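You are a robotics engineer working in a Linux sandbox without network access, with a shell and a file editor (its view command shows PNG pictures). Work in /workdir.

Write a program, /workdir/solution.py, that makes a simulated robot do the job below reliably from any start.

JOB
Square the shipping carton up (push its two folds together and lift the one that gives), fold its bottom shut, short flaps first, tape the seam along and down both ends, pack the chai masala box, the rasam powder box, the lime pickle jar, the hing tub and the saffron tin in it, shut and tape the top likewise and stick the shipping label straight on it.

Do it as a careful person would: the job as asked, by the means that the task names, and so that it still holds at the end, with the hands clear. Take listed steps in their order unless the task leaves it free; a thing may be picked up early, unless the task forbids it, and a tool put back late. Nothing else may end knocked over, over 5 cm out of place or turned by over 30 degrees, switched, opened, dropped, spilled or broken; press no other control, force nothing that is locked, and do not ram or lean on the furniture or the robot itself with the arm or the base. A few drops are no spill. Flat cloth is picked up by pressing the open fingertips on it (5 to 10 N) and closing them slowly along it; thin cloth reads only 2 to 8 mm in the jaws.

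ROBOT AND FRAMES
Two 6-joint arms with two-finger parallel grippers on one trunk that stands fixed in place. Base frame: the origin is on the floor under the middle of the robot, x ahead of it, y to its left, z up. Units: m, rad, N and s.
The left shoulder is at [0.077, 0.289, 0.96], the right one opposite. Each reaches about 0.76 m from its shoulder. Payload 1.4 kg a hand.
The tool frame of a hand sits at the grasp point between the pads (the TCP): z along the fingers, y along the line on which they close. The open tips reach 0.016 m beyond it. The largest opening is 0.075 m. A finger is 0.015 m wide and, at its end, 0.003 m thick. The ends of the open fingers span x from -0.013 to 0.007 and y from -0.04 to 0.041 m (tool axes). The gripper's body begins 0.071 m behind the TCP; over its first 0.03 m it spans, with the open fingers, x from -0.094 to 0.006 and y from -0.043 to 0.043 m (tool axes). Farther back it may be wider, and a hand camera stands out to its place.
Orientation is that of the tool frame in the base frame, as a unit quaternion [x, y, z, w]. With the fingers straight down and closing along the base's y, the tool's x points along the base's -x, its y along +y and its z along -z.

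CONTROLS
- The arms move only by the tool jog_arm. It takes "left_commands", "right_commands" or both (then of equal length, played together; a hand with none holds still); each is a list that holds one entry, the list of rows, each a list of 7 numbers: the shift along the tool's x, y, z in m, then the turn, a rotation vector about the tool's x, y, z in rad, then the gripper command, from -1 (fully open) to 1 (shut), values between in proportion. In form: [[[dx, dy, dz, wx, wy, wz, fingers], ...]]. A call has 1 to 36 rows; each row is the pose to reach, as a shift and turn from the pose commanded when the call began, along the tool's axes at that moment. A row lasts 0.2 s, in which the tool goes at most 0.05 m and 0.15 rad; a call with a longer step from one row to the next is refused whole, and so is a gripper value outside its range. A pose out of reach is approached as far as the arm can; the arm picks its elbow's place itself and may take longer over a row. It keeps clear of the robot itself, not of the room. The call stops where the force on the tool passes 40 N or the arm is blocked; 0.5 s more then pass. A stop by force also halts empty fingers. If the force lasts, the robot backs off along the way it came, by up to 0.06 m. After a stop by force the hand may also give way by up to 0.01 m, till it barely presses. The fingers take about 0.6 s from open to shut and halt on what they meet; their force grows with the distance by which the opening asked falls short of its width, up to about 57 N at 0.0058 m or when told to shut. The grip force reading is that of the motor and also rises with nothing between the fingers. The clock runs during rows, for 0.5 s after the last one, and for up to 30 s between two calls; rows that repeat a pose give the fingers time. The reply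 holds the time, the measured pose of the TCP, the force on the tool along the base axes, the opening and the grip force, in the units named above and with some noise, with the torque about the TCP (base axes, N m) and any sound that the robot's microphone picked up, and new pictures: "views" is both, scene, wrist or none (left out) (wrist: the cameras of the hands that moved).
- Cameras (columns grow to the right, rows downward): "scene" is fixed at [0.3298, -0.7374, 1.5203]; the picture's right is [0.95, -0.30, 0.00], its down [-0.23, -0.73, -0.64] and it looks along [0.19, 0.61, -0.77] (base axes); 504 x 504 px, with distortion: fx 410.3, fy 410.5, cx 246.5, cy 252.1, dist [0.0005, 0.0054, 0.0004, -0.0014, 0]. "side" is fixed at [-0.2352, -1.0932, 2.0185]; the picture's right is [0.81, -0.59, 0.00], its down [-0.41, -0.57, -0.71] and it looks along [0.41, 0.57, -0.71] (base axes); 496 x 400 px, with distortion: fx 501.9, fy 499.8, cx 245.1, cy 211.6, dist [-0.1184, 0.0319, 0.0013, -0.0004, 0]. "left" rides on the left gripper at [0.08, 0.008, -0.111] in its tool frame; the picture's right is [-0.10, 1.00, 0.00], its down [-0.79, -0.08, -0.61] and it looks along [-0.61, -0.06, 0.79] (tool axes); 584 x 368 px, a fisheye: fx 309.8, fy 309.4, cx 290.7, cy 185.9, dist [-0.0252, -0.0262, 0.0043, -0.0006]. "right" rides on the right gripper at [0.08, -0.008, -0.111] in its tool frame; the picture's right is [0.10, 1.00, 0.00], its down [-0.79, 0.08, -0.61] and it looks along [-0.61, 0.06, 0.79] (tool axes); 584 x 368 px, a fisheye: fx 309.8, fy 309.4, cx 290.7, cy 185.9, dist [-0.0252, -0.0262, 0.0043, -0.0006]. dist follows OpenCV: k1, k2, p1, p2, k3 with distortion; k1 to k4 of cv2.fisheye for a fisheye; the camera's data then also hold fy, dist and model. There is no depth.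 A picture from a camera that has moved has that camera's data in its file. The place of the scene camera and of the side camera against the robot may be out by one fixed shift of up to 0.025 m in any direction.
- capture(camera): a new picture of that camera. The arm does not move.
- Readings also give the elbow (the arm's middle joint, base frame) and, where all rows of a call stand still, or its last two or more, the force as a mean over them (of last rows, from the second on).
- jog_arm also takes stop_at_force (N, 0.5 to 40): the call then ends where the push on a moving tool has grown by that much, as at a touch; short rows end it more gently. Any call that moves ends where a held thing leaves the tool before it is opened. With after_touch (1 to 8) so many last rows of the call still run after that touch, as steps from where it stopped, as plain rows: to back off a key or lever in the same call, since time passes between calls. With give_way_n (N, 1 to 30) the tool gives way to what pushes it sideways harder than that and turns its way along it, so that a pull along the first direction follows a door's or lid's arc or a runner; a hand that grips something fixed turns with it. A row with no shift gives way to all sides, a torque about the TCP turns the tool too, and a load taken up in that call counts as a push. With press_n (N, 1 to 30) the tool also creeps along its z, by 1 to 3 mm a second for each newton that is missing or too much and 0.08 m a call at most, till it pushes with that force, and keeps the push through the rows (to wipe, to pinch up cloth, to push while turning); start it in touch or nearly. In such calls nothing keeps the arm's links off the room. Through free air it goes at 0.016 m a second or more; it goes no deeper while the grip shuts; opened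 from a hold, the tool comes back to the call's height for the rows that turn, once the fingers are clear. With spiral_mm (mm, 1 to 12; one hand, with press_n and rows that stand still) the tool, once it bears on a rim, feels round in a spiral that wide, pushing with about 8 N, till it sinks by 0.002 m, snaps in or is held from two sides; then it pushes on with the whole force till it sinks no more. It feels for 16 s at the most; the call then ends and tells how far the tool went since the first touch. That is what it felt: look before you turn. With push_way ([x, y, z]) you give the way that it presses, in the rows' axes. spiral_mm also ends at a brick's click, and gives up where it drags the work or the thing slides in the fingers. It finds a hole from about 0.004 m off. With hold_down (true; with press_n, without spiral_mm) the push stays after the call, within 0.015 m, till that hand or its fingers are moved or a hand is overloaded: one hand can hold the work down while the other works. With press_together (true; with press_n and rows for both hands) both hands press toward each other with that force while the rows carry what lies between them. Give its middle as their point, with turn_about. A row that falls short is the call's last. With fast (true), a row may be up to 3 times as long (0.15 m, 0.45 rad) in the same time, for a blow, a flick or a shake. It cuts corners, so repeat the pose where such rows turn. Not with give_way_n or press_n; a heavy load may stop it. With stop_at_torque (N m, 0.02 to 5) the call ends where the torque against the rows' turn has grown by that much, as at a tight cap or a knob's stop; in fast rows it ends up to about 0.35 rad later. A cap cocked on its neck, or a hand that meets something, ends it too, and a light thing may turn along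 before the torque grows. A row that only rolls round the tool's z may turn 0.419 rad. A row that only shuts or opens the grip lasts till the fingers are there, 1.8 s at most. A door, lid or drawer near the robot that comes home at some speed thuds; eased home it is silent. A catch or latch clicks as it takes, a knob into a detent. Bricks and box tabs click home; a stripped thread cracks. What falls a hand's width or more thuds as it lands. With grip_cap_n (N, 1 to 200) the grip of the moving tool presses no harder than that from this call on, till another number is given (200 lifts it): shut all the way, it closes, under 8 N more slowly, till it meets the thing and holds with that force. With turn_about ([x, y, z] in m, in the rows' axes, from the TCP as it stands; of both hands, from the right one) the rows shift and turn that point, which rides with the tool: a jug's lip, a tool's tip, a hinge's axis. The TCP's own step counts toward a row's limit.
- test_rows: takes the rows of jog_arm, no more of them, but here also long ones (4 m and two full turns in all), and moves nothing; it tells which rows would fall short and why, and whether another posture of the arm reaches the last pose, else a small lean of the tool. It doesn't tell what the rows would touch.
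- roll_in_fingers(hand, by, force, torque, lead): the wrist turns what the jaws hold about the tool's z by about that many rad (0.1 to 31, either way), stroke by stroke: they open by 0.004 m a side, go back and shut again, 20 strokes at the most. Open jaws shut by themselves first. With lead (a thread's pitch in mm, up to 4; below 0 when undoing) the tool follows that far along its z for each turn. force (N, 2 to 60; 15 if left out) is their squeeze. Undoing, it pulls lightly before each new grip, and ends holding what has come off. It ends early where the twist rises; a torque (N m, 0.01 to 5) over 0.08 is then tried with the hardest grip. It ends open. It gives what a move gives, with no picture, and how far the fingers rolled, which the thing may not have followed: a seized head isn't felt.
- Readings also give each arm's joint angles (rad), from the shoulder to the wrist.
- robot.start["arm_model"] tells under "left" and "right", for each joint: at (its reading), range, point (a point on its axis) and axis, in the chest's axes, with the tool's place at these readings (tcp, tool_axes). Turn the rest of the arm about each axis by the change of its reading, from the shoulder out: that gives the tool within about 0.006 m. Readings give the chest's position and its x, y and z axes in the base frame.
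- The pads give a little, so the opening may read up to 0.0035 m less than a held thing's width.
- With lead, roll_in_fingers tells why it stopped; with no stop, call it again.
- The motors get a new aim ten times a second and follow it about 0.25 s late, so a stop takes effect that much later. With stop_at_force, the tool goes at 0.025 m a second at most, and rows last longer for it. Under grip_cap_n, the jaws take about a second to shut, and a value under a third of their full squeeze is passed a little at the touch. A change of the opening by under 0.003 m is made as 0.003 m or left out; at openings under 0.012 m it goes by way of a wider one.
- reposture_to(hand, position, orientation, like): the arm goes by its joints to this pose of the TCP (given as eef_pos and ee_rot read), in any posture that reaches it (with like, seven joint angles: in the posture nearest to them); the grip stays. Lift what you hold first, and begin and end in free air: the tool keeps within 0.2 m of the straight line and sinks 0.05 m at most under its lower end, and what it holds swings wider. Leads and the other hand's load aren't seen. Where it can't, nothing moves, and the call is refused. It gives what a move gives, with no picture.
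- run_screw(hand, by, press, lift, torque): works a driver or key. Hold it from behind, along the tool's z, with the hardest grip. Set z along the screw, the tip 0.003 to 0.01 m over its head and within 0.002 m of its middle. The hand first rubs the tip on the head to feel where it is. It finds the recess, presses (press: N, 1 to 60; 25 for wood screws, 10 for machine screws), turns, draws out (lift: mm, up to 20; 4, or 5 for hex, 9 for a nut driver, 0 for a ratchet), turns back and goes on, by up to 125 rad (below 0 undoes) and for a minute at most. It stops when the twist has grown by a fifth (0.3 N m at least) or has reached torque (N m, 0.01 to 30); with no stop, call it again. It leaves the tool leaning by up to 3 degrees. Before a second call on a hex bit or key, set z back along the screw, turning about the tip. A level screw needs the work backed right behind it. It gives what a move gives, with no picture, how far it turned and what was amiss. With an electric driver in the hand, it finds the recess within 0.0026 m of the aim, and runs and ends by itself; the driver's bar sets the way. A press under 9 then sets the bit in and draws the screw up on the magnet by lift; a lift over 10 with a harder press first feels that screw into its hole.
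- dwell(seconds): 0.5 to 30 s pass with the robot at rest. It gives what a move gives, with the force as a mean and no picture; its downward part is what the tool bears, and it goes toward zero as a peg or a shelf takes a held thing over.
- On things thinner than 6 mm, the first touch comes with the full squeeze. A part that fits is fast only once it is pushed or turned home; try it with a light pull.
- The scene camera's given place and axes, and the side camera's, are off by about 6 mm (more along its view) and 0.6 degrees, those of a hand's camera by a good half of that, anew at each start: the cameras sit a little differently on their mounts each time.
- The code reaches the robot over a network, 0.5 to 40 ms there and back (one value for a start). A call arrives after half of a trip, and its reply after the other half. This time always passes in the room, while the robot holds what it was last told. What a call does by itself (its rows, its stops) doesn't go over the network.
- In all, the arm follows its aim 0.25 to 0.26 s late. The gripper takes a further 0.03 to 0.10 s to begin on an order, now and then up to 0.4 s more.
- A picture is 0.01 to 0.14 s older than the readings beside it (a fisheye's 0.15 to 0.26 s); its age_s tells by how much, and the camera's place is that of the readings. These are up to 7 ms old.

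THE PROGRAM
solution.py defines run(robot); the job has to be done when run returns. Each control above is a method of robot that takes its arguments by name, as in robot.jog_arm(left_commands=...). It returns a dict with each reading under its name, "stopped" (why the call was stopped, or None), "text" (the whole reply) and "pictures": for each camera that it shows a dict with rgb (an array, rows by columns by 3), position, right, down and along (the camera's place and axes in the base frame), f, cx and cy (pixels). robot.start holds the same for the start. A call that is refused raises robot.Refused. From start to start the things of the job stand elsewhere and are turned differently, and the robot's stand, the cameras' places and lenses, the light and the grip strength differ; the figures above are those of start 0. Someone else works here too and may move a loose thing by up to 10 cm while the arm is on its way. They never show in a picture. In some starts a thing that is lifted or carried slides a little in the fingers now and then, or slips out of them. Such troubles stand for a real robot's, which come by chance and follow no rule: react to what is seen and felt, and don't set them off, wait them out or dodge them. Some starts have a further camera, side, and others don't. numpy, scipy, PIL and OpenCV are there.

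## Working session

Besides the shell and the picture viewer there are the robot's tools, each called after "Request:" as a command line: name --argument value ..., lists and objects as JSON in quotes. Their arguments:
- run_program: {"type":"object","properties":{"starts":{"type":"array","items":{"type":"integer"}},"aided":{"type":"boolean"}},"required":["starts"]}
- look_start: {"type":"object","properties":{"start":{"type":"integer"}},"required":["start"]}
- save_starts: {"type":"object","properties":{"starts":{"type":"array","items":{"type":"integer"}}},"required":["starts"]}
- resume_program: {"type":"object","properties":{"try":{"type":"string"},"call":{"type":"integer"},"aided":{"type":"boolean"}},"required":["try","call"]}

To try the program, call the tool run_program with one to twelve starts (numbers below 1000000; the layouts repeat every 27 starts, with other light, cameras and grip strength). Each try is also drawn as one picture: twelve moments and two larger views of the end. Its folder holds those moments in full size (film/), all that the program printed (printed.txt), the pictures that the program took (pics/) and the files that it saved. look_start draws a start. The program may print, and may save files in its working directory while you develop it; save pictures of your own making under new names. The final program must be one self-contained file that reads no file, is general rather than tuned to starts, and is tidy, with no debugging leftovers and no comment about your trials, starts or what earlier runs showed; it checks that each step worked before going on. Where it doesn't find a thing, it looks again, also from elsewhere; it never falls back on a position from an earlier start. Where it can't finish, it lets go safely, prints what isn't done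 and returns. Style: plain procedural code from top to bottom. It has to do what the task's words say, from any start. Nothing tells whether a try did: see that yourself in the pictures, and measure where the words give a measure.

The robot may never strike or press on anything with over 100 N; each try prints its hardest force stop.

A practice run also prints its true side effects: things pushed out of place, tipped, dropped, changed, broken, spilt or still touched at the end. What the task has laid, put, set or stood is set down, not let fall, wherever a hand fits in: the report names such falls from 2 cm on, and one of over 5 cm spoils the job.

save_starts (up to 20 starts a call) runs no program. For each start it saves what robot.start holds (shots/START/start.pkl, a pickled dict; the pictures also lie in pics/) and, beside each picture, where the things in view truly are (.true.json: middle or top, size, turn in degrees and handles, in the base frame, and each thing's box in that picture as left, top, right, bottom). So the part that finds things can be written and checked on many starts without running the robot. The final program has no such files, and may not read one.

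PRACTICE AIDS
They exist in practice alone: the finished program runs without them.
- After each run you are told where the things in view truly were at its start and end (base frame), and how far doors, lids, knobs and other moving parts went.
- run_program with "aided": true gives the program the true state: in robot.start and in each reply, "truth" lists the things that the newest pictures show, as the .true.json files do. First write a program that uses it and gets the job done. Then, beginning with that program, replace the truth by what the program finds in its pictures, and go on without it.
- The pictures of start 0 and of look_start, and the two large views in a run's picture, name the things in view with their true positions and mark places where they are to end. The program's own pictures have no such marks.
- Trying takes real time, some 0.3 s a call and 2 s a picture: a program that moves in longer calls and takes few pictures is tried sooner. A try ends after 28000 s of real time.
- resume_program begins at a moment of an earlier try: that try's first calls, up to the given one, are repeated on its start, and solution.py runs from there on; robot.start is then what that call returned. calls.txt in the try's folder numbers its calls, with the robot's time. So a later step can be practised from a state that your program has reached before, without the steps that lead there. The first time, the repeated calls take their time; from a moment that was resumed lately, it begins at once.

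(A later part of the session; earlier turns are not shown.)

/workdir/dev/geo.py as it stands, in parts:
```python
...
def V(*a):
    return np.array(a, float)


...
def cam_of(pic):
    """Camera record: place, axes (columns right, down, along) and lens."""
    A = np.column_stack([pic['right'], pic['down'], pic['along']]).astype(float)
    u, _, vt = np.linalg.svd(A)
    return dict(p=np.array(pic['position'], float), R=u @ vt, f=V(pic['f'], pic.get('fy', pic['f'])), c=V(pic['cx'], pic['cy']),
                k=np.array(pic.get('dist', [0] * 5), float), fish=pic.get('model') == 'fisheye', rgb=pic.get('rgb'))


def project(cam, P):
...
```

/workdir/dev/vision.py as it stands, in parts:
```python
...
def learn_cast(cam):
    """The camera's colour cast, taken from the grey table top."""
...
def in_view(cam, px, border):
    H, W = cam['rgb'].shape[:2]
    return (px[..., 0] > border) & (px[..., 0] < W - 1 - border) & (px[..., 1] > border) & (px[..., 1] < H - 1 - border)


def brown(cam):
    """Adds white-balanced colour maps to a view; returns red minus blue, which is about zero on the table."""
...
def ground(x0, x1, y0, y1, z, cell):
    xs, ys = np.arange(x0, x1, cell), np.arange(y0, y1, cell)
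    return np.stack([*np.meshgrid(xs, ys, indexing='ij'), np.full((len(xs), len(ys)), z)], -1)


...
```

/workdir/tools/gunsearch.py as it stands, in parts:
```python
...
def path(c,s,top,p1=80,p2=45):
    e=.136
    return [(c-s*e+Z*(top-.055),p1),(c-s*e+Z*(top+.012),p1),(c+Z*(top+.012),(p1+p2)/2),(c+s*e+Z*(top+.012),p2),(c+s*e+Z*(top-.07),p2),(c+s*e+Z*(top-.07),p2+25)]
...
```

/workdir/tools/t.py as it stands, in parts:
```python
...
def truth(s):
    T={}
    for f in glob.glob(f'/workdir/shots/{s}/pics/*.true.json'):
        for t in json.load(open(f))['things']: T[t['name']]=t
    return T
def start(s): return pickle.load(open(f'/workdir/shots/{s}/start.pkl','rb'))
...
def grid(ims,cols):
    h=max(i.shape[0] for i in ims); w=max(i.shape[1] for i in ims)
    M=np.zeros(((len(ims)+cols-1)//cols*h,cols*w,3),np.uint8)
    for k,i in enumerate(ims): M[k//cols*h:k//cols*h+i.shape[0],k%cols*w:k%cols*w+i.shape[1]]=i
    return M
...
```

View /workdir/v/a.png

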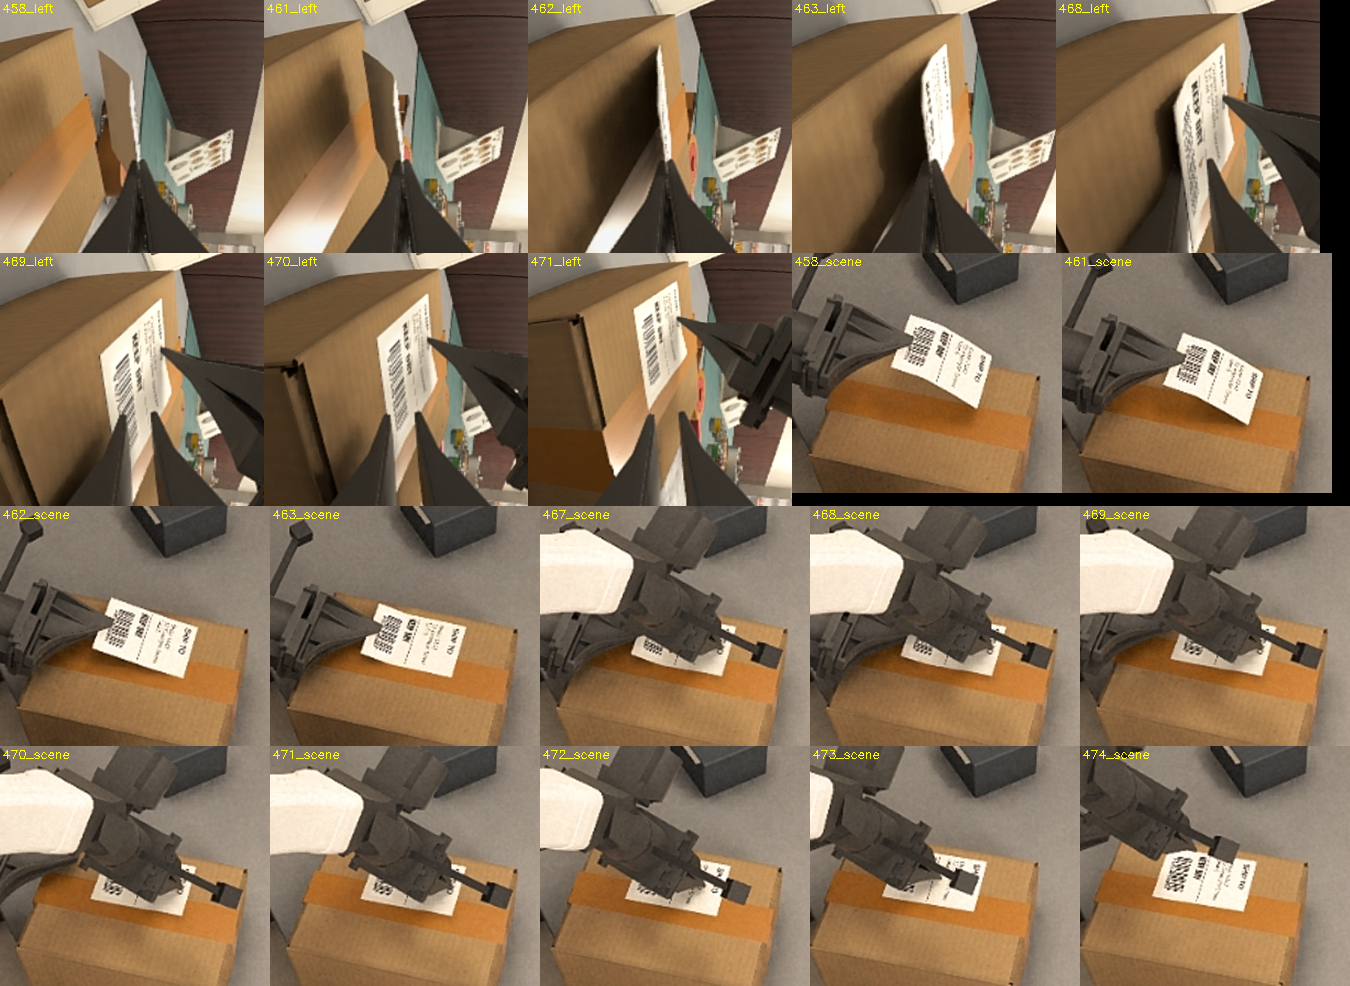

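```bash
cd /workdir
mkdir -p old; cp -r dev old/dev_stage1; cat dev/vision.py; ls runs/074_start5/pics | head -8; cat tools/t.py
```

```text
from space import *
from scipy.ndimage import map_coordinates
from scipy.optimize import least_squares

LONG, WIDE, FLAP, CARD = 0.24, 0.17, 0.085, 0.004


def learn_cast(cam):
    """The camera's colour cast, taken from the grey table top."""
    P = np.array([[x, y, TABLE] for x in np.arange(0.34, 0.8, 0.01) for y in np.arange(-0.7, 0.36, 0.01)])
    px = project(cam, P)
    im = cv2.GaussianBlur(cam['rgb'].astype(np.float32), (0, 0), 1.5)
    px = px[in_view(cam, px, 5)].astype(int)
    c = np.log(im[px[:, 1], px[:, 0]] + 4)
    d = np.stack([c[:, 0] - c[:, 1], c[:, 2] - c[:, 1]], 1)[(c[:, 1] > math.log(80)) & (c[:, 1] < math.log(195))]
    d = d[(d[:, 0] - d[:, 1] < 0.33) & (np.abs(d) < 0.25).all(1)]
    m = np.median(d, 0)
    m = np.median(d[np.abs(d - m).max(1) < 0.05], 0)
    G.cast[cam['name']] = np.exp(-V(m[0], 0, m[1])).astype(np.float32)


def in_view(cam, px, border):
    H, W = cam['rgb'].shape[:2]
    return (px[..., 0] > border) & (px[..., 0] < W - 1 - border) & (px[..., 1] > border) & (px[..., 1] < H - 1 - border)


def brown(cam):
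    """Adds white-balanced colour maps to a view; returns red minus blue, which is about zero on the table."""
    if 'brown' not in cam:
        im = cv2.GaussianBlur(cam['rgb'].astype(np.float32), (0, 0), 0.7) * G.cast[cam['name']]
        lg = np.log(im + 4)
        cam.update(im=im, brown=im[..., 0] - im[..., 2], rb=lg[..., 0] - lg[..., 2], rg=lg[..., 0] - lg[..., 1])
    return cam['brown']


def is_card(rb, rg):
    return (rb > 0.32) & (rb < 0.9) & (rg > 0.09) & (rg < 0.36) & (rg < 0.62 * rb)


def sample(img, px):
    return map_coordinates(img, [px[..., 1], px[..., 0]], order=1, mode='nearest')


def flat_edges(m=(0.136, 0.132, 0.003, 0.003)):
    """Outline of the flat carton's upper face: points, edge directions, outward directions (x to the top, y to the left fold)."""
    lo, sh, g1, g2 = m
    def z(y):
        return 0.0139 - max(0.0, y - 0.035) * 0.035
    segs = []
    for s in (-1, 1):
        segs += [((s * lo, -0.205 + g1), (s * lo, 0.035 - g1), s * X), ((s * sh, 0.035 + g2), (s * sh, 0.205 - g2), s * X),
                 ((s * 0.053, -0.205 + g1), (s * lo, -0.205 + g1), -Y), ((s * 0.05, 0.205 - g2), (s * sh, 0.205 - g2), Y)]
    segs += [((-0.049, -0.205), (0.049, -0.205), -Y), ((-0.045, 0.205), (0.045, 0.205), Y)]
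    P, D, N = [], [], []
    for (a, b, n), k in zip(segs, [14, 10, 6, 6] * 2 + [6, 6]):
        a, b = V(*a, z(a[1])), V(*b, z(b[1]))
        for t in (np.arange(k) + 0.5) / k:
            P.append(a + (b - a) * t)
            D.append(unit(b - a))
            N.append(n)
    return np.array(P), np.array(D), np.array(N)


def find_edges(cam, P, D, N, reach):
    """Searches across each projected edge for the step from card to something else."""
    f = brown(cam)
    px = project(cam, P)
    t = project(cam, P + D * 0.002) - px
    n = np.stack([t[:, 1], -t[:, 0]], 1) / (np.linalg.norm(t, axis=1, keepdims=True) + 1e-9)
    n *= np.sign(((project(cam, P + N * 0.002) - px) * n).sum(1) + 1e-12)[:, None]
    s = np.arange(-reach - 4, reach + 4.01, 0.5)
    Q = px[:, None] + n[:, None] * s[None, :, None]
    v = sample(f, Q)
    g = v[:, :-4] - v[:, 4:]
    k = np.arange(8, len(s) - 8)
    inner, outer = Q[:, k - 6], Q[:, k + 8]
    rb, rg = sample(cam['rb'], inner), sample(cam['rg'], inner)
    card = is_card(rb, rg)
    score = g[:, k - 2] * card * (1 - 0.4 * np.abs(s[k]) / (reach + 1))
    best = score.argmax(1)
    i, j = np.arange(len(P)), k[best] - 2
    a, b, c = g[i, j - 1], g[i, j], g[i, j + 1]
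    off = s[k[best]] + 0.25 * np.clip((a - c) / np.minimum(a - 2 * b + c, -1e-6), -2, 2)
    hit = px + n * off[:, None]
    inside = sample(f, hit - n * 3)
    far = sample(cam['im'][..., 1], hit + n * 7)
    ok = (score[i, best] > 0.2 * inside) & (inside > 18) & (far > 0.42 * sample(cam['im'][..., 1], hit - n * 3))
    ok &= in_view(cam, hit, 4) & (((P - cam['p']) @ cam['R'][:, 2]) > 0.02)
    return ok, hit, n


def ground(x0, x1, y0, y1, z, cell):
    xs, ys = np.arange(x0, x1, cell), np.arange(y0, y1, cell)
    return np.stack([*np.meshgrid(xs, ys, indexing='ij'), np.full((len(xs), len(ys)), z)], -1)


def find_flat(cams):
    """Place (x, y, turn) of the flat carton from whole pictures, or None."""
    P = ground(0.1, 0.95, -0.7, 0.3, TABLE + 0.012, 0.005)
    vote = np.zeros(P.shape[:2], np.float32)
    for cam in cams:
        brown(cam)
        px = project(cam, P)
        rb, rg, g = sample(cam['rb'], px), sample(cam['rg'], px), sample(cam['im'][..., 1], px)
        vote += in_view(cam, px, 2) * (g > 60) * (is_card(rb, rg) * 1.0 - (np.abs(rb) < 0.15) * (g < 200))
    k = np.arange(-56, 57) * 0.005
    a, b = np.meshgrid(k, k, indexing='ij')
    best = (0, None)
    for t in np.radians(np.arange(-90, 90, 2)):
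        u, v = np.abs(a * math.cos(t) + b * math.sin(t)), np.abs(b * math.cos(t) - a * math.sin(t))
        inner, outer = (u < 0.134) & (v < 0.204), (u < 0.164) & (v < 0.234)
        score = cv2.filter2D(vote, -1, (inner * 2.0 - outer).astype(np.float32) / outer.sum(), borderType=cv2.BORDER_CONSTANT)
        i = np.unravel_index(score.argmax(), score.shape)
        if score[i] > best[0]:
            best = (score[i], V(*P[i][:2], t))
    return best[1] if best[0] > 0.35 * len(cams) else None


def slot_side(cam, flat):
    """Positive if the dark slots between the flaps lie on the side where the model has them."""
    def dark(y):
        P = np.array([[[s * u, y + d, 0.012] for d in np.arange(-0.014, 0.0141, 0.001)] for s in (-1, 1) for u in np.linspace(0.062, 0.122, 7)])
        px = project(cam, V(*flat[:2], TABLE) + P @ rot(Z, flat[2]).T)
        g, ok = sample(cam['im'][..., 1], px), is_card(sample(cam['rb'], px), sample(cam['rg'], px)) & in_view(cam, px, 2)
        return ((1 - g.min(1) / np.median(g, 1)) * (ok[:, 0] & ok[:, -1])).sum()
    return dark(0.035) - dark(-0.035)


def nudged(cam, x):
    return dict(cam, p=cam['p'] + x[:3], R=turned(x[3:6]) @ cam['R'])


def sight_flat(cam, flat, reaches=(36, 28, 18, 10, 5, 3)):
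    """The camera's place in the flat carton's frame, with the root of its information matrix, or None."""
    brown(cam)
    P, D, N = flat_edges()
    A = rot(Z, flat[2])
    cam, x = dict(cam, p=A.T @ (cam['p'] - V(*flat[:2], TABLE)), R=A.T @ cam['R']), np.zeros(6)
    for reach in reaches:
        ok, hit, n = find_edges(nudged(cam, x), P, D, N, reach)
        if ok.sum() < 25:
            return None
        fit = least_squares(lambda x: np.r_[((project(nudged(cam, x), P[ok]) - hit[ok]) * n[ok]).sum(1), x * reach / V(.2, .2, .2, 1, 1, 1)],
                            x, loss='cauchy', f_scale=max(0.4, reach / 8), max_nfev=12)
        x = fit.x
    good = np.abs(fit.fun[:-6]) < 1.0
    if good.sum() < 40 or good.mean() < 0.75:
        return None
    cam = nudged(cam, x)
    keep = np.nonzero(ok)[0][good]
    J = np.stack([((project(nudged(cam, e * 1e-5), P[keep]) - project(cam, P[keep])) * n[keep]).sum(1) / 1e-5 for e in np.eye(6)], 1)
    cov = np.linalg.inv(J.T @ J + np.eye(6)) * 1.5 ** 2 + np.diag(V(.0008, .0008, .0008, .002, .002, .002) ** 2)
    return cam['p'], cam['R'], np.linalg.cholesky(np.linalg.inv(cov)).T


def finger_tip(cams):
    """Picture place of the shut fingertips; only the gripper is dark in all of a hand's pictures."""
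    g = np.percentile([c['rgb'][110:200, 250:335].astype(np.float32).mean(2) for c in cams], 70, axis=0)
    g = cv2.resize(g, None, fx=4, fy=4, interpolation=cv2.INTER_LINEAR)
    body = g < (np.median(g[300:, 140:200]) + np.median(g[:60])) / 2
    n, lab = cv2.connectedComponents(body.astype(np.uint8))
    body = lab == np.bincount(lab[-1][lab[-1] > 0]).argmax()
    top = int(np.argmax(body.sum(1) >= 16))
    return V(250 + (np.nonzero(body[top + 6:top + 18])[1].mean() + 0.5) / 4 - 0.5, 110 + top / 4 - 0.5)


def adjust(shots, tips, flat):
    """Fits both arms' unknowns and the carton's place to the hand cameras' sightings of the flat carton."""
    def misfit(x):
        A, c = rot(Z, x[46]), V(x[44], x[45], TABLE)
        out = []
        for i, h in enumerate(HANDS):
            arm = x[22 * i:22 * i + 22]
            sag_of = np.r_[0, arm[6:10], 0]
            for s in shots:
                if s['name'] == h and s['seen']:
                    p, R = eye(h, *place_of(h, s['q'] + arm[:6] + sag_of * s['weight'] - BACKLASH * s['way'], arm), arm)
                    out.append(s['seen'][2] @ np.r_[A.T @ (p - c) - s['seen'][0], cv2.Rodrigues(A.T @ R @ s['seen'][1].T)[0].ravel()])
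            p, R = eye(h, np.zeros(3), np.eye(3), arm)
            out.append((project(dict(tips[h][0], p=p, R=R), V(0.0055, 0, 0.016)) - tips[h][1]) / 1.0)
            out.append((arm - ARM_MEAN) / ARM_SPREAD)
            out.append((place_of(h, usual[h] + arm[:6] + sag_of * load[h], arm)[0] - fk(h, usual[h])[0]) / 0.005)
        return np.concatenate(out)
    usual = {h: ik(h, root(h) * V(1, 0.5, 0) + V(0.36, 0, 0.85), lean(0, 15))[0] for h in HANDS}
    load = {h: weight(h, usual[h]) for h in HANDS}
    for s in shots:
        s['weight'] = weight(s['name'], s['q'])
    fit = least_squares(misfit, np.r_[G.arm['left'], G.arm['right'], flat], loss='soft_l1', f_scale=2.0, x_scale=np.r_[ARM_SPREAD, ARM_SPREAD, .01, .01, .02], max_nfev=10)
    G.arm = {'left': fit.x[:22], 'right': fit.x[22:44]}
    for s in shots:
        s['p'], s['R'] = eye(s['name'], *place_of(s['name'], s['q'] + unseen(s['name'], s['q'], s['way'], G.arm[s['name']])))
    return fit.x[44:], math.sqrt((fit.fun ** 2).mean())
399_scene.json
399_scene.png
400_right.json
400_right.png
401_side.json
401_side.png
402_scene.json
402_scene.png
import sys; sys.path.insert(0,'/workdir/dev')
from geo import *
import pickle,json,glob
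def truth(s):
    T={}
    for f in glob.glob(f'/workdir/shots/{s}/pics/*.true.json'):
        for t in json.load(open(f))['things']: T[t['name']]=t
    return T
def start(s): return pickle.load(open(f'/workdir/shots/{s}/start.pkl','rb'))
def loadcam(f):
    f=f.replace('.png','')
    d=json.load(open(f+'.json')); d['rgb']=cv2.imread(f+'.png')[...,::-1].copy(); return cam_of(d)
def big(cam,s=2): return cv2.resize(cam['rgb'][...,::-1],None,fx=s,fy=s,interpolation=cv2.INTER_CUBIC)
def line(im,cam,a,b,col=(0,255,0),s=2,n=12):
    P=np.linspace(a,b,n); px=(project(cam,P)+0.5)*s-0.5
    cv2.polylines(im,[np.round(px*8).astype(np.int32)],False,col,1,cv2.LINE_AA,3)
def poly(im,cam,P,col=(0,255,0),s=2):
    for i in range(len(P)): line(im,cam,P[i],P[(i+1)%len(P)],col,s)
def grid(ims,cols):
    h=max(i.shape[0] for i in ims); w=max(i.shape[1] for i in ims)
    M=np.zeros(((len(ims)+cols-1)//cols*h,cols*w,3),np.uint8)
    for k,i in enumerate(ims): M[k//cols*h:k//cols*h+i.shape[0],k%cols*w:k%cols*w+i.shape[1]]=i
    return M
def flat_truth(s):
    T=truth(s); b=T['shipping carton back wall']; l=T['shipping carton left wall']
    u=unit((V(*l['centre'])-V(*b['centre']))*V(1,1,0)); c=V(*b['centre'])+u*0.085
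    return V(c[0],c[1],math.atan2(u[1],u[0])-math.pi/2)
```

```bash
cd /workdir; python - <<'EOF'
import cv2,numpy as np,glob
ims=[]
for s in range(27):
    im=cv2.resize(cv2.imread(glob.glob(f'shots/{s}/pics/*scene.png')[0]),(300,300),interpolation=cv2.INTER_AREA); cv2.putText(im,str(s)+(' S' if glob.glob(f'shots/{s}/pics/*side.png') else ''),(2,16),0,.6,(0,255,255),2); ims.append(im)
ims+=[ims[0]*0]*3
cv2.imwrite('v/a.png',np.vstack([np.hstack(ims[i:i+6]) for i in range(0,30,6)]))
EOF
```

```text
(no output)
```

View /workdir/v/a.png

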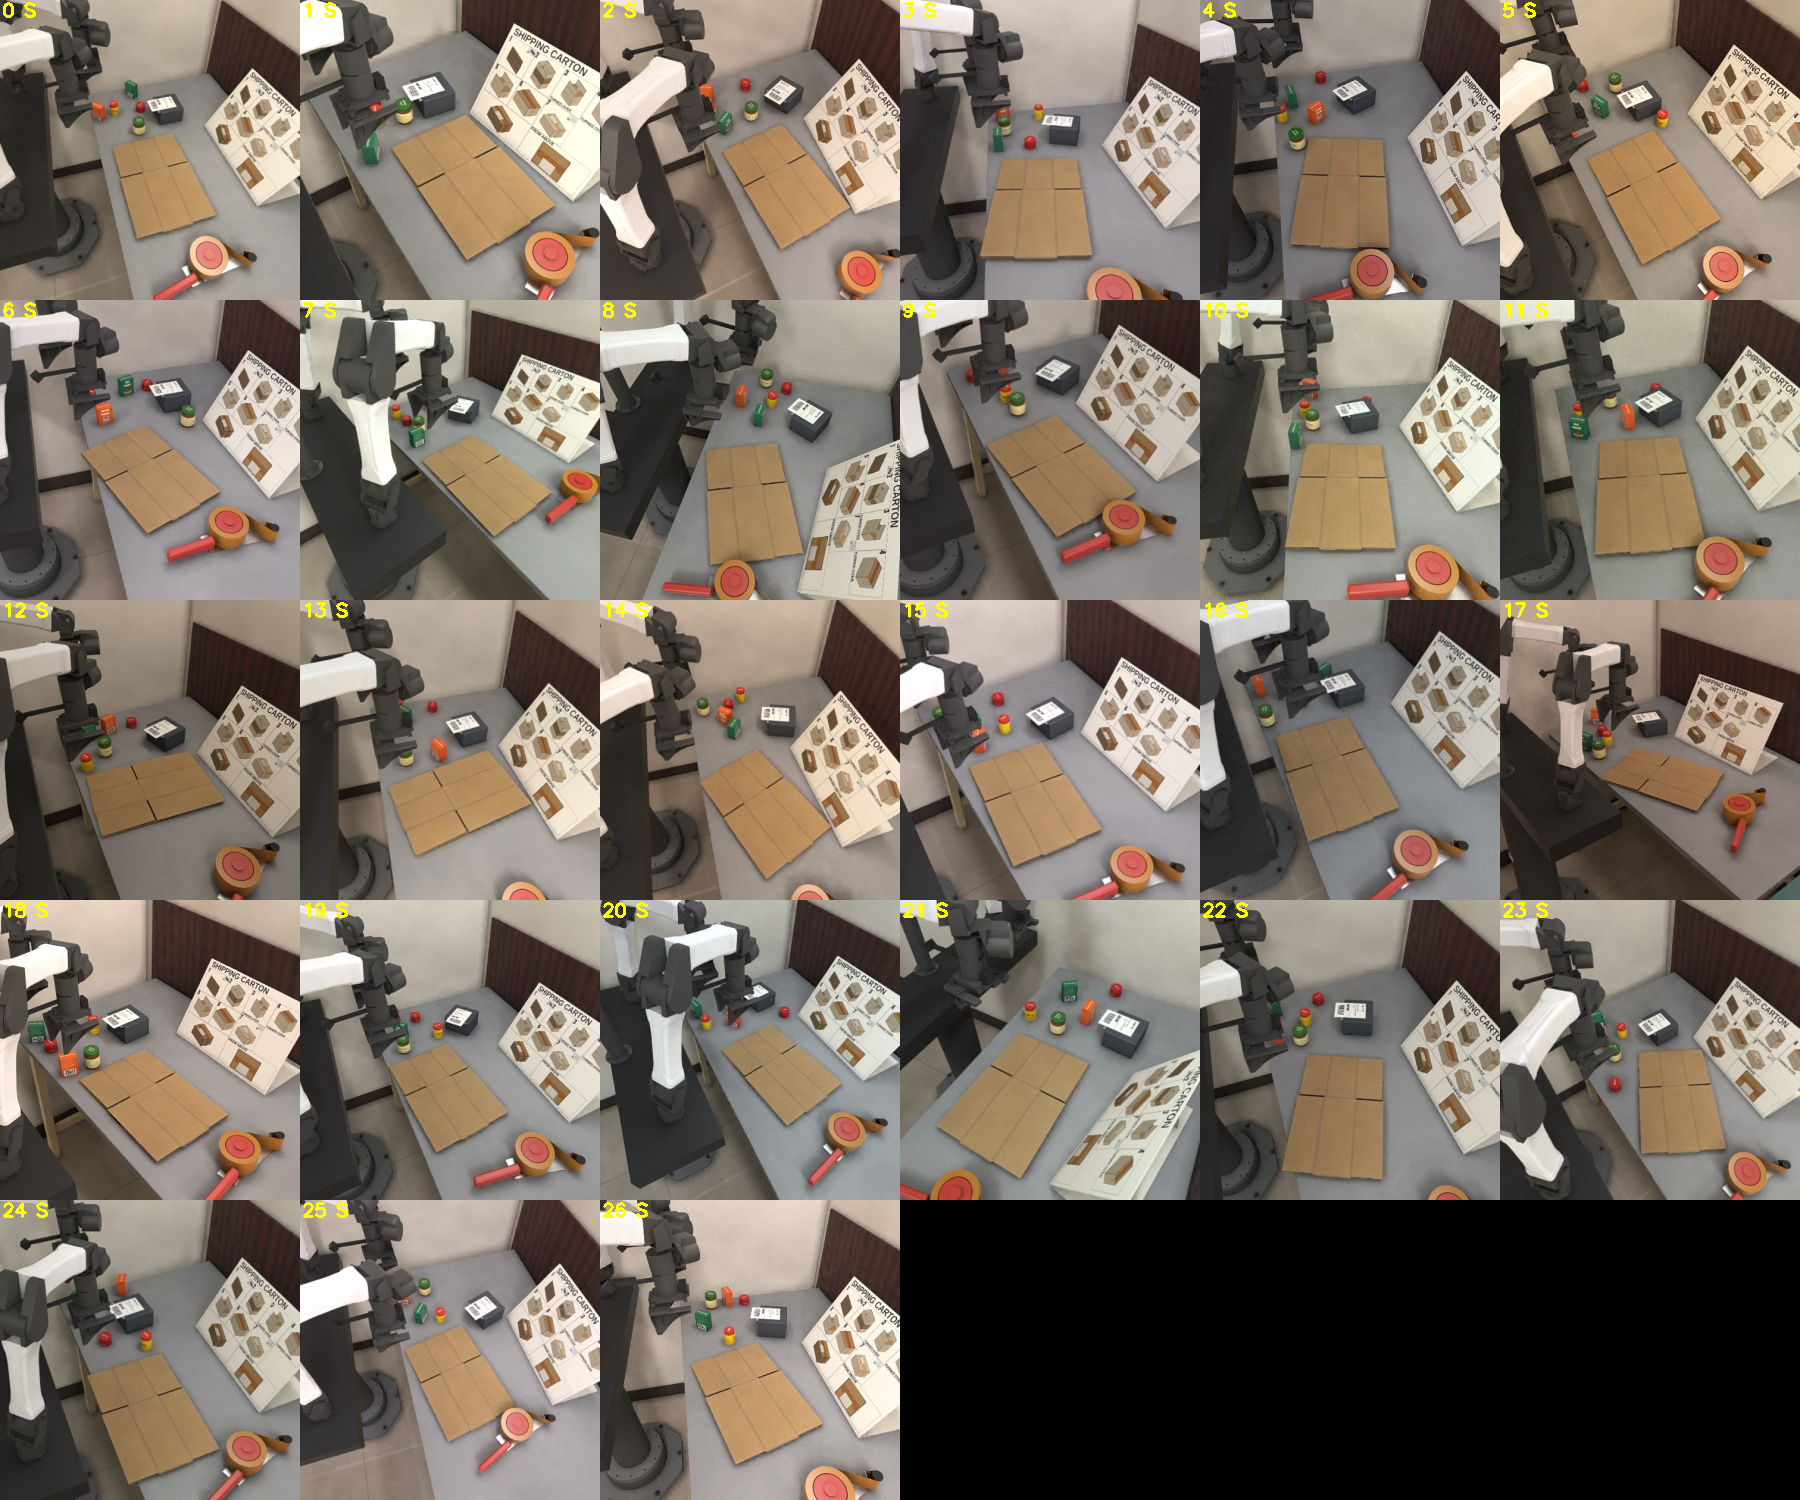

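Request:
save_starts --starts '[27,28,29,30,31,32,33,34,35,36,37,38,39,40,41,42,43,44,45,46]'

```text
shots/27: start.pkl, pics/000_scene.true.json, pics/000_right.true.json, pics/000_left.true.json, pics/000_side.true.json
shots/28: start.pkl, pics/000_scene.true.json, pics/000_right.true.json, pics/000_left.true.json, pics/000_side.true.json
shots/29: start.pkl, pics/000_scene.true.json, pics/000_right.true.json, pics/000_left.true.json, pics/000_side.true.json
shots/30: start.pkl, pics/000_scene.true.json, pics/000_right.true.json, pics/000_left.true.json, pics/000_side.true.json
shots/31: start.pkl, pics/000_scene.true.json, pics/000_right.true.json, pics/000_left.true.json, pics/000_side.true.json
shots/32: start.pkl, pics/000_scene.true.json, pics/000_right.true.json, pics/000_left.true.json, pics/000_side.true.json
shots/33: start.pkl, pics/000_scene.true.json, pics/000_right.true.json, pics/000_left.true.json, pics/000_side.true.json
shots/34: start.pkl, pics/000_scene.true.json, pics/000_right.true.json, pics/000_left.true.json, pics/000_side.true.json
shots/35: start.pkl, pics/000_scene.true.json, pics/000_right.true.json, pics/000_left.true.json, pics/000_side.true.json
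shots/36: start.pkl, pics/000_scene.true.json, pics/000_right.true.json, pics/000_left.true.json, pics/000_side.true.json
shots/37: start.pkl, pics/000_scene.true.json, pics/000_right.true.json, pics/000_left.true.json, pics/000_side.true.json
shots/38: start.pkl, pics/000_scene.true.json, pics/000_right.true.json, pics/000_left.true.json, pics/000_side.true.json
shots/39: start.pkl, pics/000_scene.true.json, pics/000_right.true.json, pics/000_left.true.json, pics/000_side.true.json
shots/40: start.pkl, pics/000_scene.true.json, pics/000_right.true.json, pics/000_left.true.json, pics/000_side.true.json
shots/41: start.pkl, pics/000_scene.true.json, pics/000_right.true.json, pics/000_left.true.json, pics/000_side.true.json
shots/42: start.pkl, pics/000_scene.true.json, pics/000_right.true.json, pics/000_left.true.json, pics/000_side.true.json
shots/43: start.pkl, pics/000_scene.true.json, pics/000_right.true.json, pics/000_left.true.json, pics/000_side.true.json
shots/44: start.pkl, pics/000_scene.true.json, pics/000_right.true.json, pics/000_left.true.json, pics/000_side.true.json
shots/45: start.pkl, pics/000_scene.true.json, pics/000_right.true.json, pics/000_left.true.json, pics/000_side.true.json
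shots/46: start.pkl, pics/000_scene.true.json, pics/000_right.true.json, pics/000_left.true.json, pics/000_side.true.json
```

Request:
save_starts --starts '[47,48,49,50,51,52,53,54,55,56,57,58,59,60,61,62,63,64,65,66]'

```text
shots/47: start.pkl, pics/000_scene.true.json, pics/000_right.true.json, pics/000_left.true.json, pics/000_side.true.json
shots/48: start.pkl, pics/000_scene.true.json, pics/000_right.true.json, pics/000_left.true.json, pics/000_side.true.json
shots/49: start.pkl, pics/000_scene.true.json, pics/000_right.true.json, pics/000_left.true.json, pics/000_side.true.json
shots/50: start.pkl, pics/000_scene.true.json, pics/000_right.true.json, pics/000_left.true.json, pics/000_side.true.json
shots/51: start.pkl, pics/000_scene.true.json, pics/000_right.true.json, pics/000_left.true.json, pics/000_side.true.json
shots/52: start.pkl, pics/000_scene.true.json, pics/000_right.true.json, pics/000_left.true.json, pics/000_side.true.json
shots/53: start.pkl, pics/000_scene.true.json, pics/000_right.true.json, pics/000_left.true.json, pics/000_side.true.json
shots/54: start.pkl, pics/000_scene.true.json, pics/000_right.true.json, pics/000_left.true.json, pics/000_side.true.json
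shots/55: start.pkl, pics/000_scene.true.json, pics/000_right.true.json, pics/000_left.true.json, pics/000_side.true.json
shots/56: start.pkl, pics/000_scene.true.json, pics/000_right.true.json, pics/000_left.true.json, pics/000_side.true.json
shots/57: start.pkl, pics/000_scene.true.json, pics/000_right.true.json, pics/000_left.true.json, pics/000_side.true.json
shots/58: start.pkl, pics/000_scene.true.json, pics/000_right.true.json, pics/000_left.true.json, pics/000_side.true.json
shots/59: start.pkl, pics/000_scene.true.json, pics/000_right.true.json, pics/000_left.true.json, pics/000_side.true.json
shots/60: start.pkl, pics/000_scene.true.json, pics/000_right.true.json, pics/000_left.true.json, pics/000_side.true.json
shots/61: start.pkl, pics/000_scene.true.json, pics/000_right.true.json, pics/000_left.true.json, pics/000_side.true.json
shots/62: start.pkl, pics/000_scene.true.json, pics/000_right.true.json, pics/000_left.true.json, pics/000_side.true.json
shots/63: start.pkl, pics/000_scene.true.json, pics/000_right.true.json, pics/000_left.true.json, pics/000_side.true.json
shots/64: start.pkl, pics/000_scene.true.json, pics/000_right.true.json, pics/000_left.true.json, pics/000_side.true.json
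shots/65: start.pkl, pics/000_scene.true.json, pics/000_right.true.json, pics/000_left.true.json, pics/000_side.true.json
shots/66: start.pkl, pics/000_scene.true.json, pics/000_right.true.json, pics/000_left.true.json, pics/000_side.true.json
```

```bash
cd /workdir; cat > tools/s1.py <<'EOF'
import sys; sys.path.insert(0,'/workdir/tools')
from t import *
print('noside',[s for s in range(67) if not glob.glob(f'/workdir/shots/{s}/pics/*side.png')])
for s in (0,27,54,5,32,59,12,39,66):
    T=truth(s); print(s,start(s)['pictures']['scene']['position'],[(n[:6],T[n]['centre'][:2],T[n]['yaw']) for n in ('shipping carton','chai masala box','shipping label','carton leaflet') if n in T])
names=set()
for s in range(67):
    for n,t in truth(s).items():
        if n not in names and not n.startswith('shipping carton '): names.add(n); print(s,{k:v for k,v in t.items() if k!='box'})
EOF
python tools/s1.py; ls runs/074_start5/pics/*true* 2>/dev/null | head -3; ls runs/074_start5
```

```text
noside []
0 [ 0.3298 -0.7374  1.5203] [('chai m', [0.561, 0.283], 122.0), ('shippi', [0.653, 0.09], -90.0)]
27 [ 0.4242 -0.7914  1.4696] [('chai m', [0.561, 0.283], 122.0), ('shippi', [0.653, 0.09], -90.0)]
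54 [ 0.1636 -1.1145  1.5502] [('shippi', [0.528, -0.155], -90.0), ('chai m', [0.561, 0.283], 122.0), ('shippi', [0.653, 0.09], -90.0)]
5 [ 0.2491 -0.5703  1.6189] [('shippi', [0.478, -0.105], -90.0), ('chai m', [0.479, 0.19], -68.0), ('shippi', [0.603, 0.14], -90.0)]
32 [ 0.2823 -0.6986  1.5019] [('chai m', [0.479, 0.19], -68.0), ('shippi', [0.603, 0.14], -90.0)]
59 [ 0.3239 -0.7638  1.4241] [('shippi', [0.478, -0.105], -90.0), ('chai m', [0.479, 0.19], -68.0), ('shippi', [0.603, 0.14], -90.0)]
12 [ 0.2213 -0.6982  1.4555] [('shippi', [0.428, -0.069], -5.0), ('chai m', [0.397, 0.291], -160.0), ('shippi', [0.655, 0.145], -75.0)]
39 [ 0.2023 -0.7374  1.3912] [('shippi', [0.428, -0.069], -5.0), ('chai m', [0.397, 0.291], -160.0), ('shippi', [0.655, 0.145], -75.0)]
66 [ 0.3434 -0.6986  1.4859] [('shippi', [0.428, -0.069], -5.0), ('chai m', [0.397, 0.291], -160.0), ('shippi', [0.655, 0.145], -75.0)]
0 {'name': 'chai masala box', 'centre': [0.561, 0.283, 0.777], 'size': [0.056, 0.034, 0.075], 'yaw': 122.0, 'tilt': 0, 'foot_top_z': [0.74, 0.815]}
0 {'name': 'rasam powder box', 'centre': [0.375, 0.162, 0.777], 'size': [0.056, 0.034, 0.075], 'yaw': 132.0, 'tilt': 0, 'foot_top_z': [0.74, 0.815]}
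0 {'name': 'lime pickle jar', 'centre': [0.527, 0.02, 0.775], 'size': [0.052, 0.052, 0.07], 'yaw': 150.0, 'tilt': 0, 'foot_top_z': [0.74, 0.81]}
0 {'name': 'hing tub', 'centre': [0.449, 0.174, 0.771], 'size': [0.04, 0.04, 0.062], 'yaw': 6.0, 'tilt': 0, 'foot_top_z': [0.74, 0.802]}
0 {'name': 'saffron tin', 'centre': [0.573, 0.16, 0.758], 'size': [0.046, 0.046, 0.036], 'yaw': -131.0, 'tilt': 0, 'foot_top_z': [0.74, 0.776]}
0 {'name': 'shipping label', 'centre': [0.653, 0.09, 0.815], 'size': [0.076, 0.114, 0.0], 'yaw': -90.0, 'tilt': 0, 'foot_top_z': [0.814, 0.816]}
0 {'name': 'label feeder', 'centre': [0.679, 0.09, 0.777], 'size': [0.12, 0.118, 0.075], 'yaw': -90.0, 'tilt': 0, 'foot_top_z': [0.74, 0.815]}
5 {'name': 'shipping carton', 'centre': [0.478, -0.105, 0.742], 'size': [0.24, 0.101, 0.004], 'yaw': -90.0, 'tilt': 0, 'foot_top_z': [0.74, 0.743]}
calls.txt
ck_ttaped.pkl
film
film.png
joints.log
pics
printed.txt
solution.py
```

```bash
cd /workdir; cat > tools/s1.py <<'EOF'
import sys; sys.path.insert(0,'/workdir/tools')
from t import *
from vision import *
tiles=[]
for s in (0,3,7,12,17,21,30,35,44,52,58,63):
    T=truth(s); S=start(s); G.cast={}
    row=[]
    for name in ('scene','left'):
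        cam=cam_of(S['pictures'][name]); cam['name']=name; learn_cast(cam); brown(cam)
        if name=='scene':
            px=project(cam,V(.5,.16,.78)).astype(int); x0=np.clip(px[0]-110,0,284); y0=np.clip(px[1]-70,0,364)
            row.append(cv2.resize(np.clip(cam['im'][y0:y0+140,x0:x0+220],0,255).astype(np.uint8),(330,210),interpolation=cv2.INTER_CUBIC))
        else: row.append(cv2.resize(np.clip(cam['im'],0,255).astype(np.uint8),(330,210),interpolation=cv2.INTER_AREA))
    tiles.append(np.hstack(row)[...,::-1])
cv2.imwrite('/workdir/v/a.png',grid(tiles,3))
EOF
python tools/s1.py
```

```text
(no output)
```

View /workdir/v/a.png

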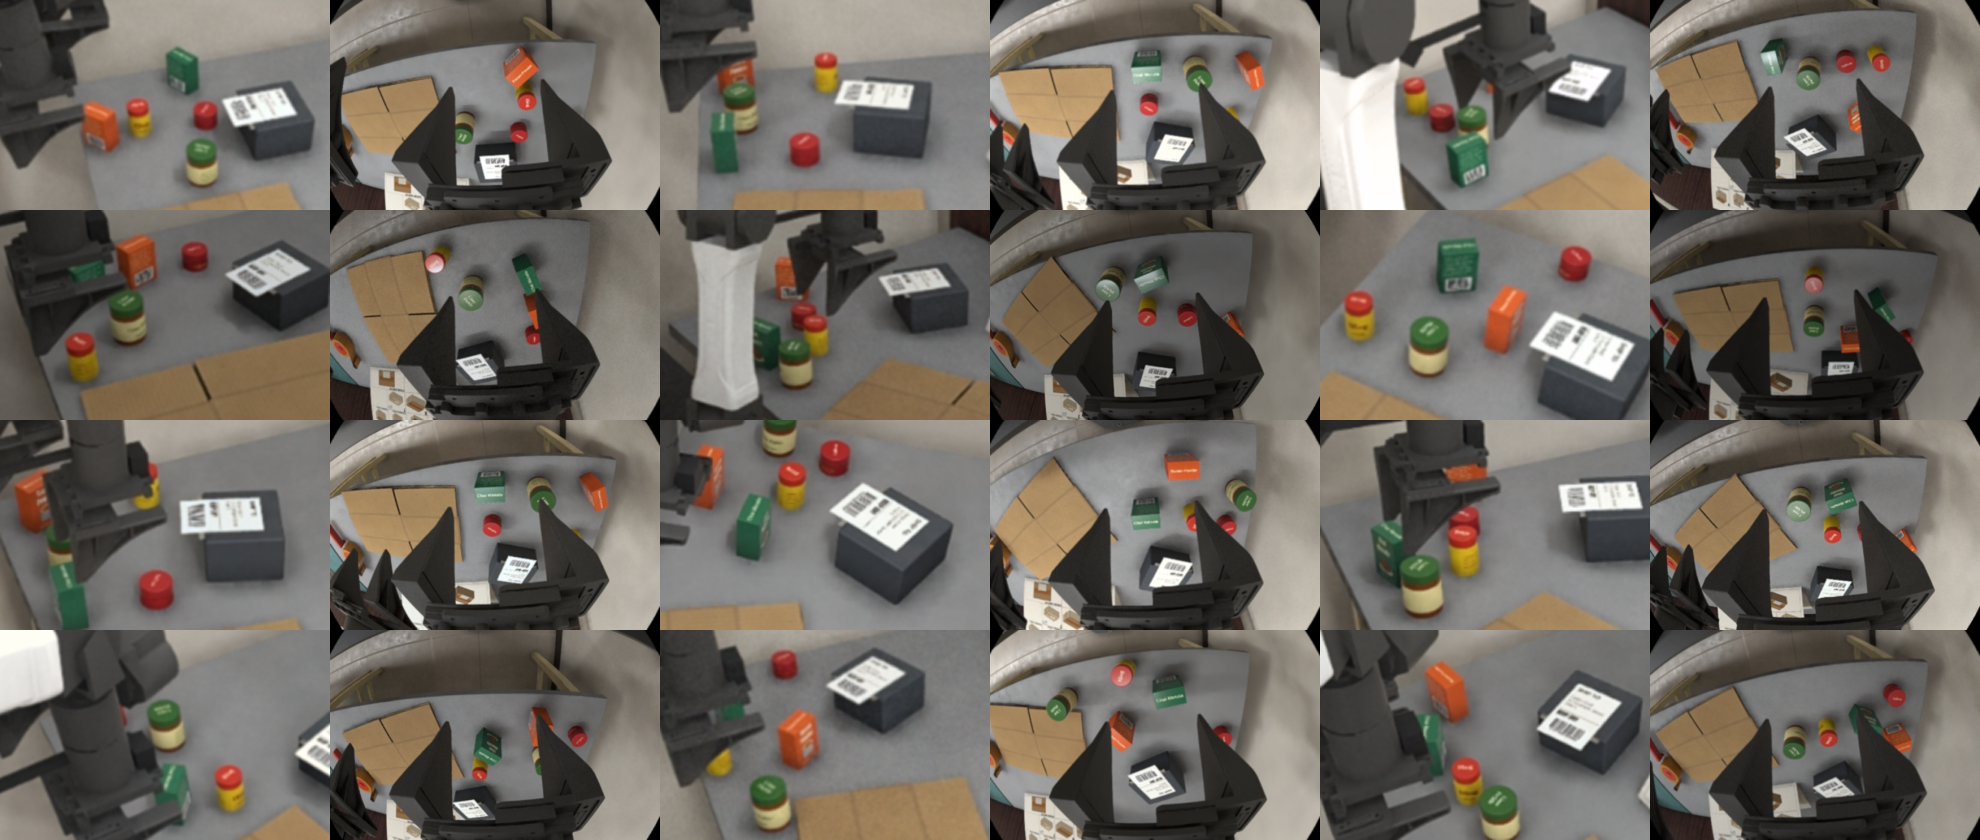

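```bash
cd /workdir; cat > tools/s1.py <<'EOF'
import sys; sys.path.insert(0,'/workdir/tools')
from t import *
from vision import *
H=np.zeros((260,1080),np.float32); lev=[]
for s in range(67):
    S=start(s); G.cast={}
    for name in ('scene','left','right'):
        cam=cam_of(S['pictures'][name]); cam['name']=name; learn_cast(cam); brown(cam)
        hsv=cv2.cvtColor(cam['im']/255,cv2.COLOR_RGB2HSV)
        g=np.hypot(cv2.Sobel(cam['im'].sum(2),-1,1,0),cv2.Sobel(cam['im'].sum(2),-1,0,1))
        px=project(cam,ground(.3,.8,-.7,.4,.78,.002)).reshape(-1,2); px=px[in_view(cam,px,2)].astype(int)
        e=hsv[px[:,1],px[:,0]]; ok=(g[px[:,1],px[:,0]]<150)&(e[:,2]>.18)
        t=e[(e[:,1]<.08)&(e[:,2]>.33)&(e[:,2]<.8),2]; lev.append(np.percentile(t,[10,50,90]))
        e=e[ok]; np.add.at(H,((255-e[:,1]*255).astype(int),(((e[:,0]+40)%360)*3).astype(int)%1080),1)
im=cv2.applyColorMap(np.clip(np.log1p(H)*40,0,255).astype(np.uint8),cv2.COLORMAP_INFERNO); im=cv2.resize(im[:,:840],None,fx=2,fy=2)
for h in range(-30,240,10): cv2.putText(im,str(h),((h+40)*6-8,12),0,.4,(0,255,0),1); im[14:,(h+40)*6]//=2
for k in range(1,10): cv2.putText(im,'.%d'%k,(0,int((255-k*25.5)*2)),0,.4,(0,255,0),1)
cv2.imwrite('/workdir/v/a.png',im); print(np.percentile(lev,[0,10,50,90,100],axis=0))
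for f in sorted(glob.glob('/workdir/runs/07*/ck_*.pkl')):
    t=pickle.load(open(f,'rb'))['r'].get('truth'); t=t.get('things',t) if isinstance(t,dict) else t
    for x in t or []:
        if 'leaflet' in x['name']: print(x)
EOF
python tools/s1.py
```

```text
[[0.3434 0.381  0.4401]
 [0.3757 0.4704 0.5538]
 [0.4164 0.5432 0.628 ]
 [0.4784 0.6154 0.7095]
 [0.5366 0.7129 0.7881]]
{'name': 'carton leaflet', 'centre': [0.867, -0.19, 0.873], 'size': [0.42, 0.193, 0.265], 'yaw': -90.0, 'tilt': 0, 'foot_top_z': [0.74, 1.005]}
{'name': 'carton leaflet', 'centre': [0.867, -0.19, 0.873], 'size': [0.42, 0.193, 0.265], 'yaw': -90.0, 'tilt': 0, 'foot_top_z': [0.74, 1.005]}
```

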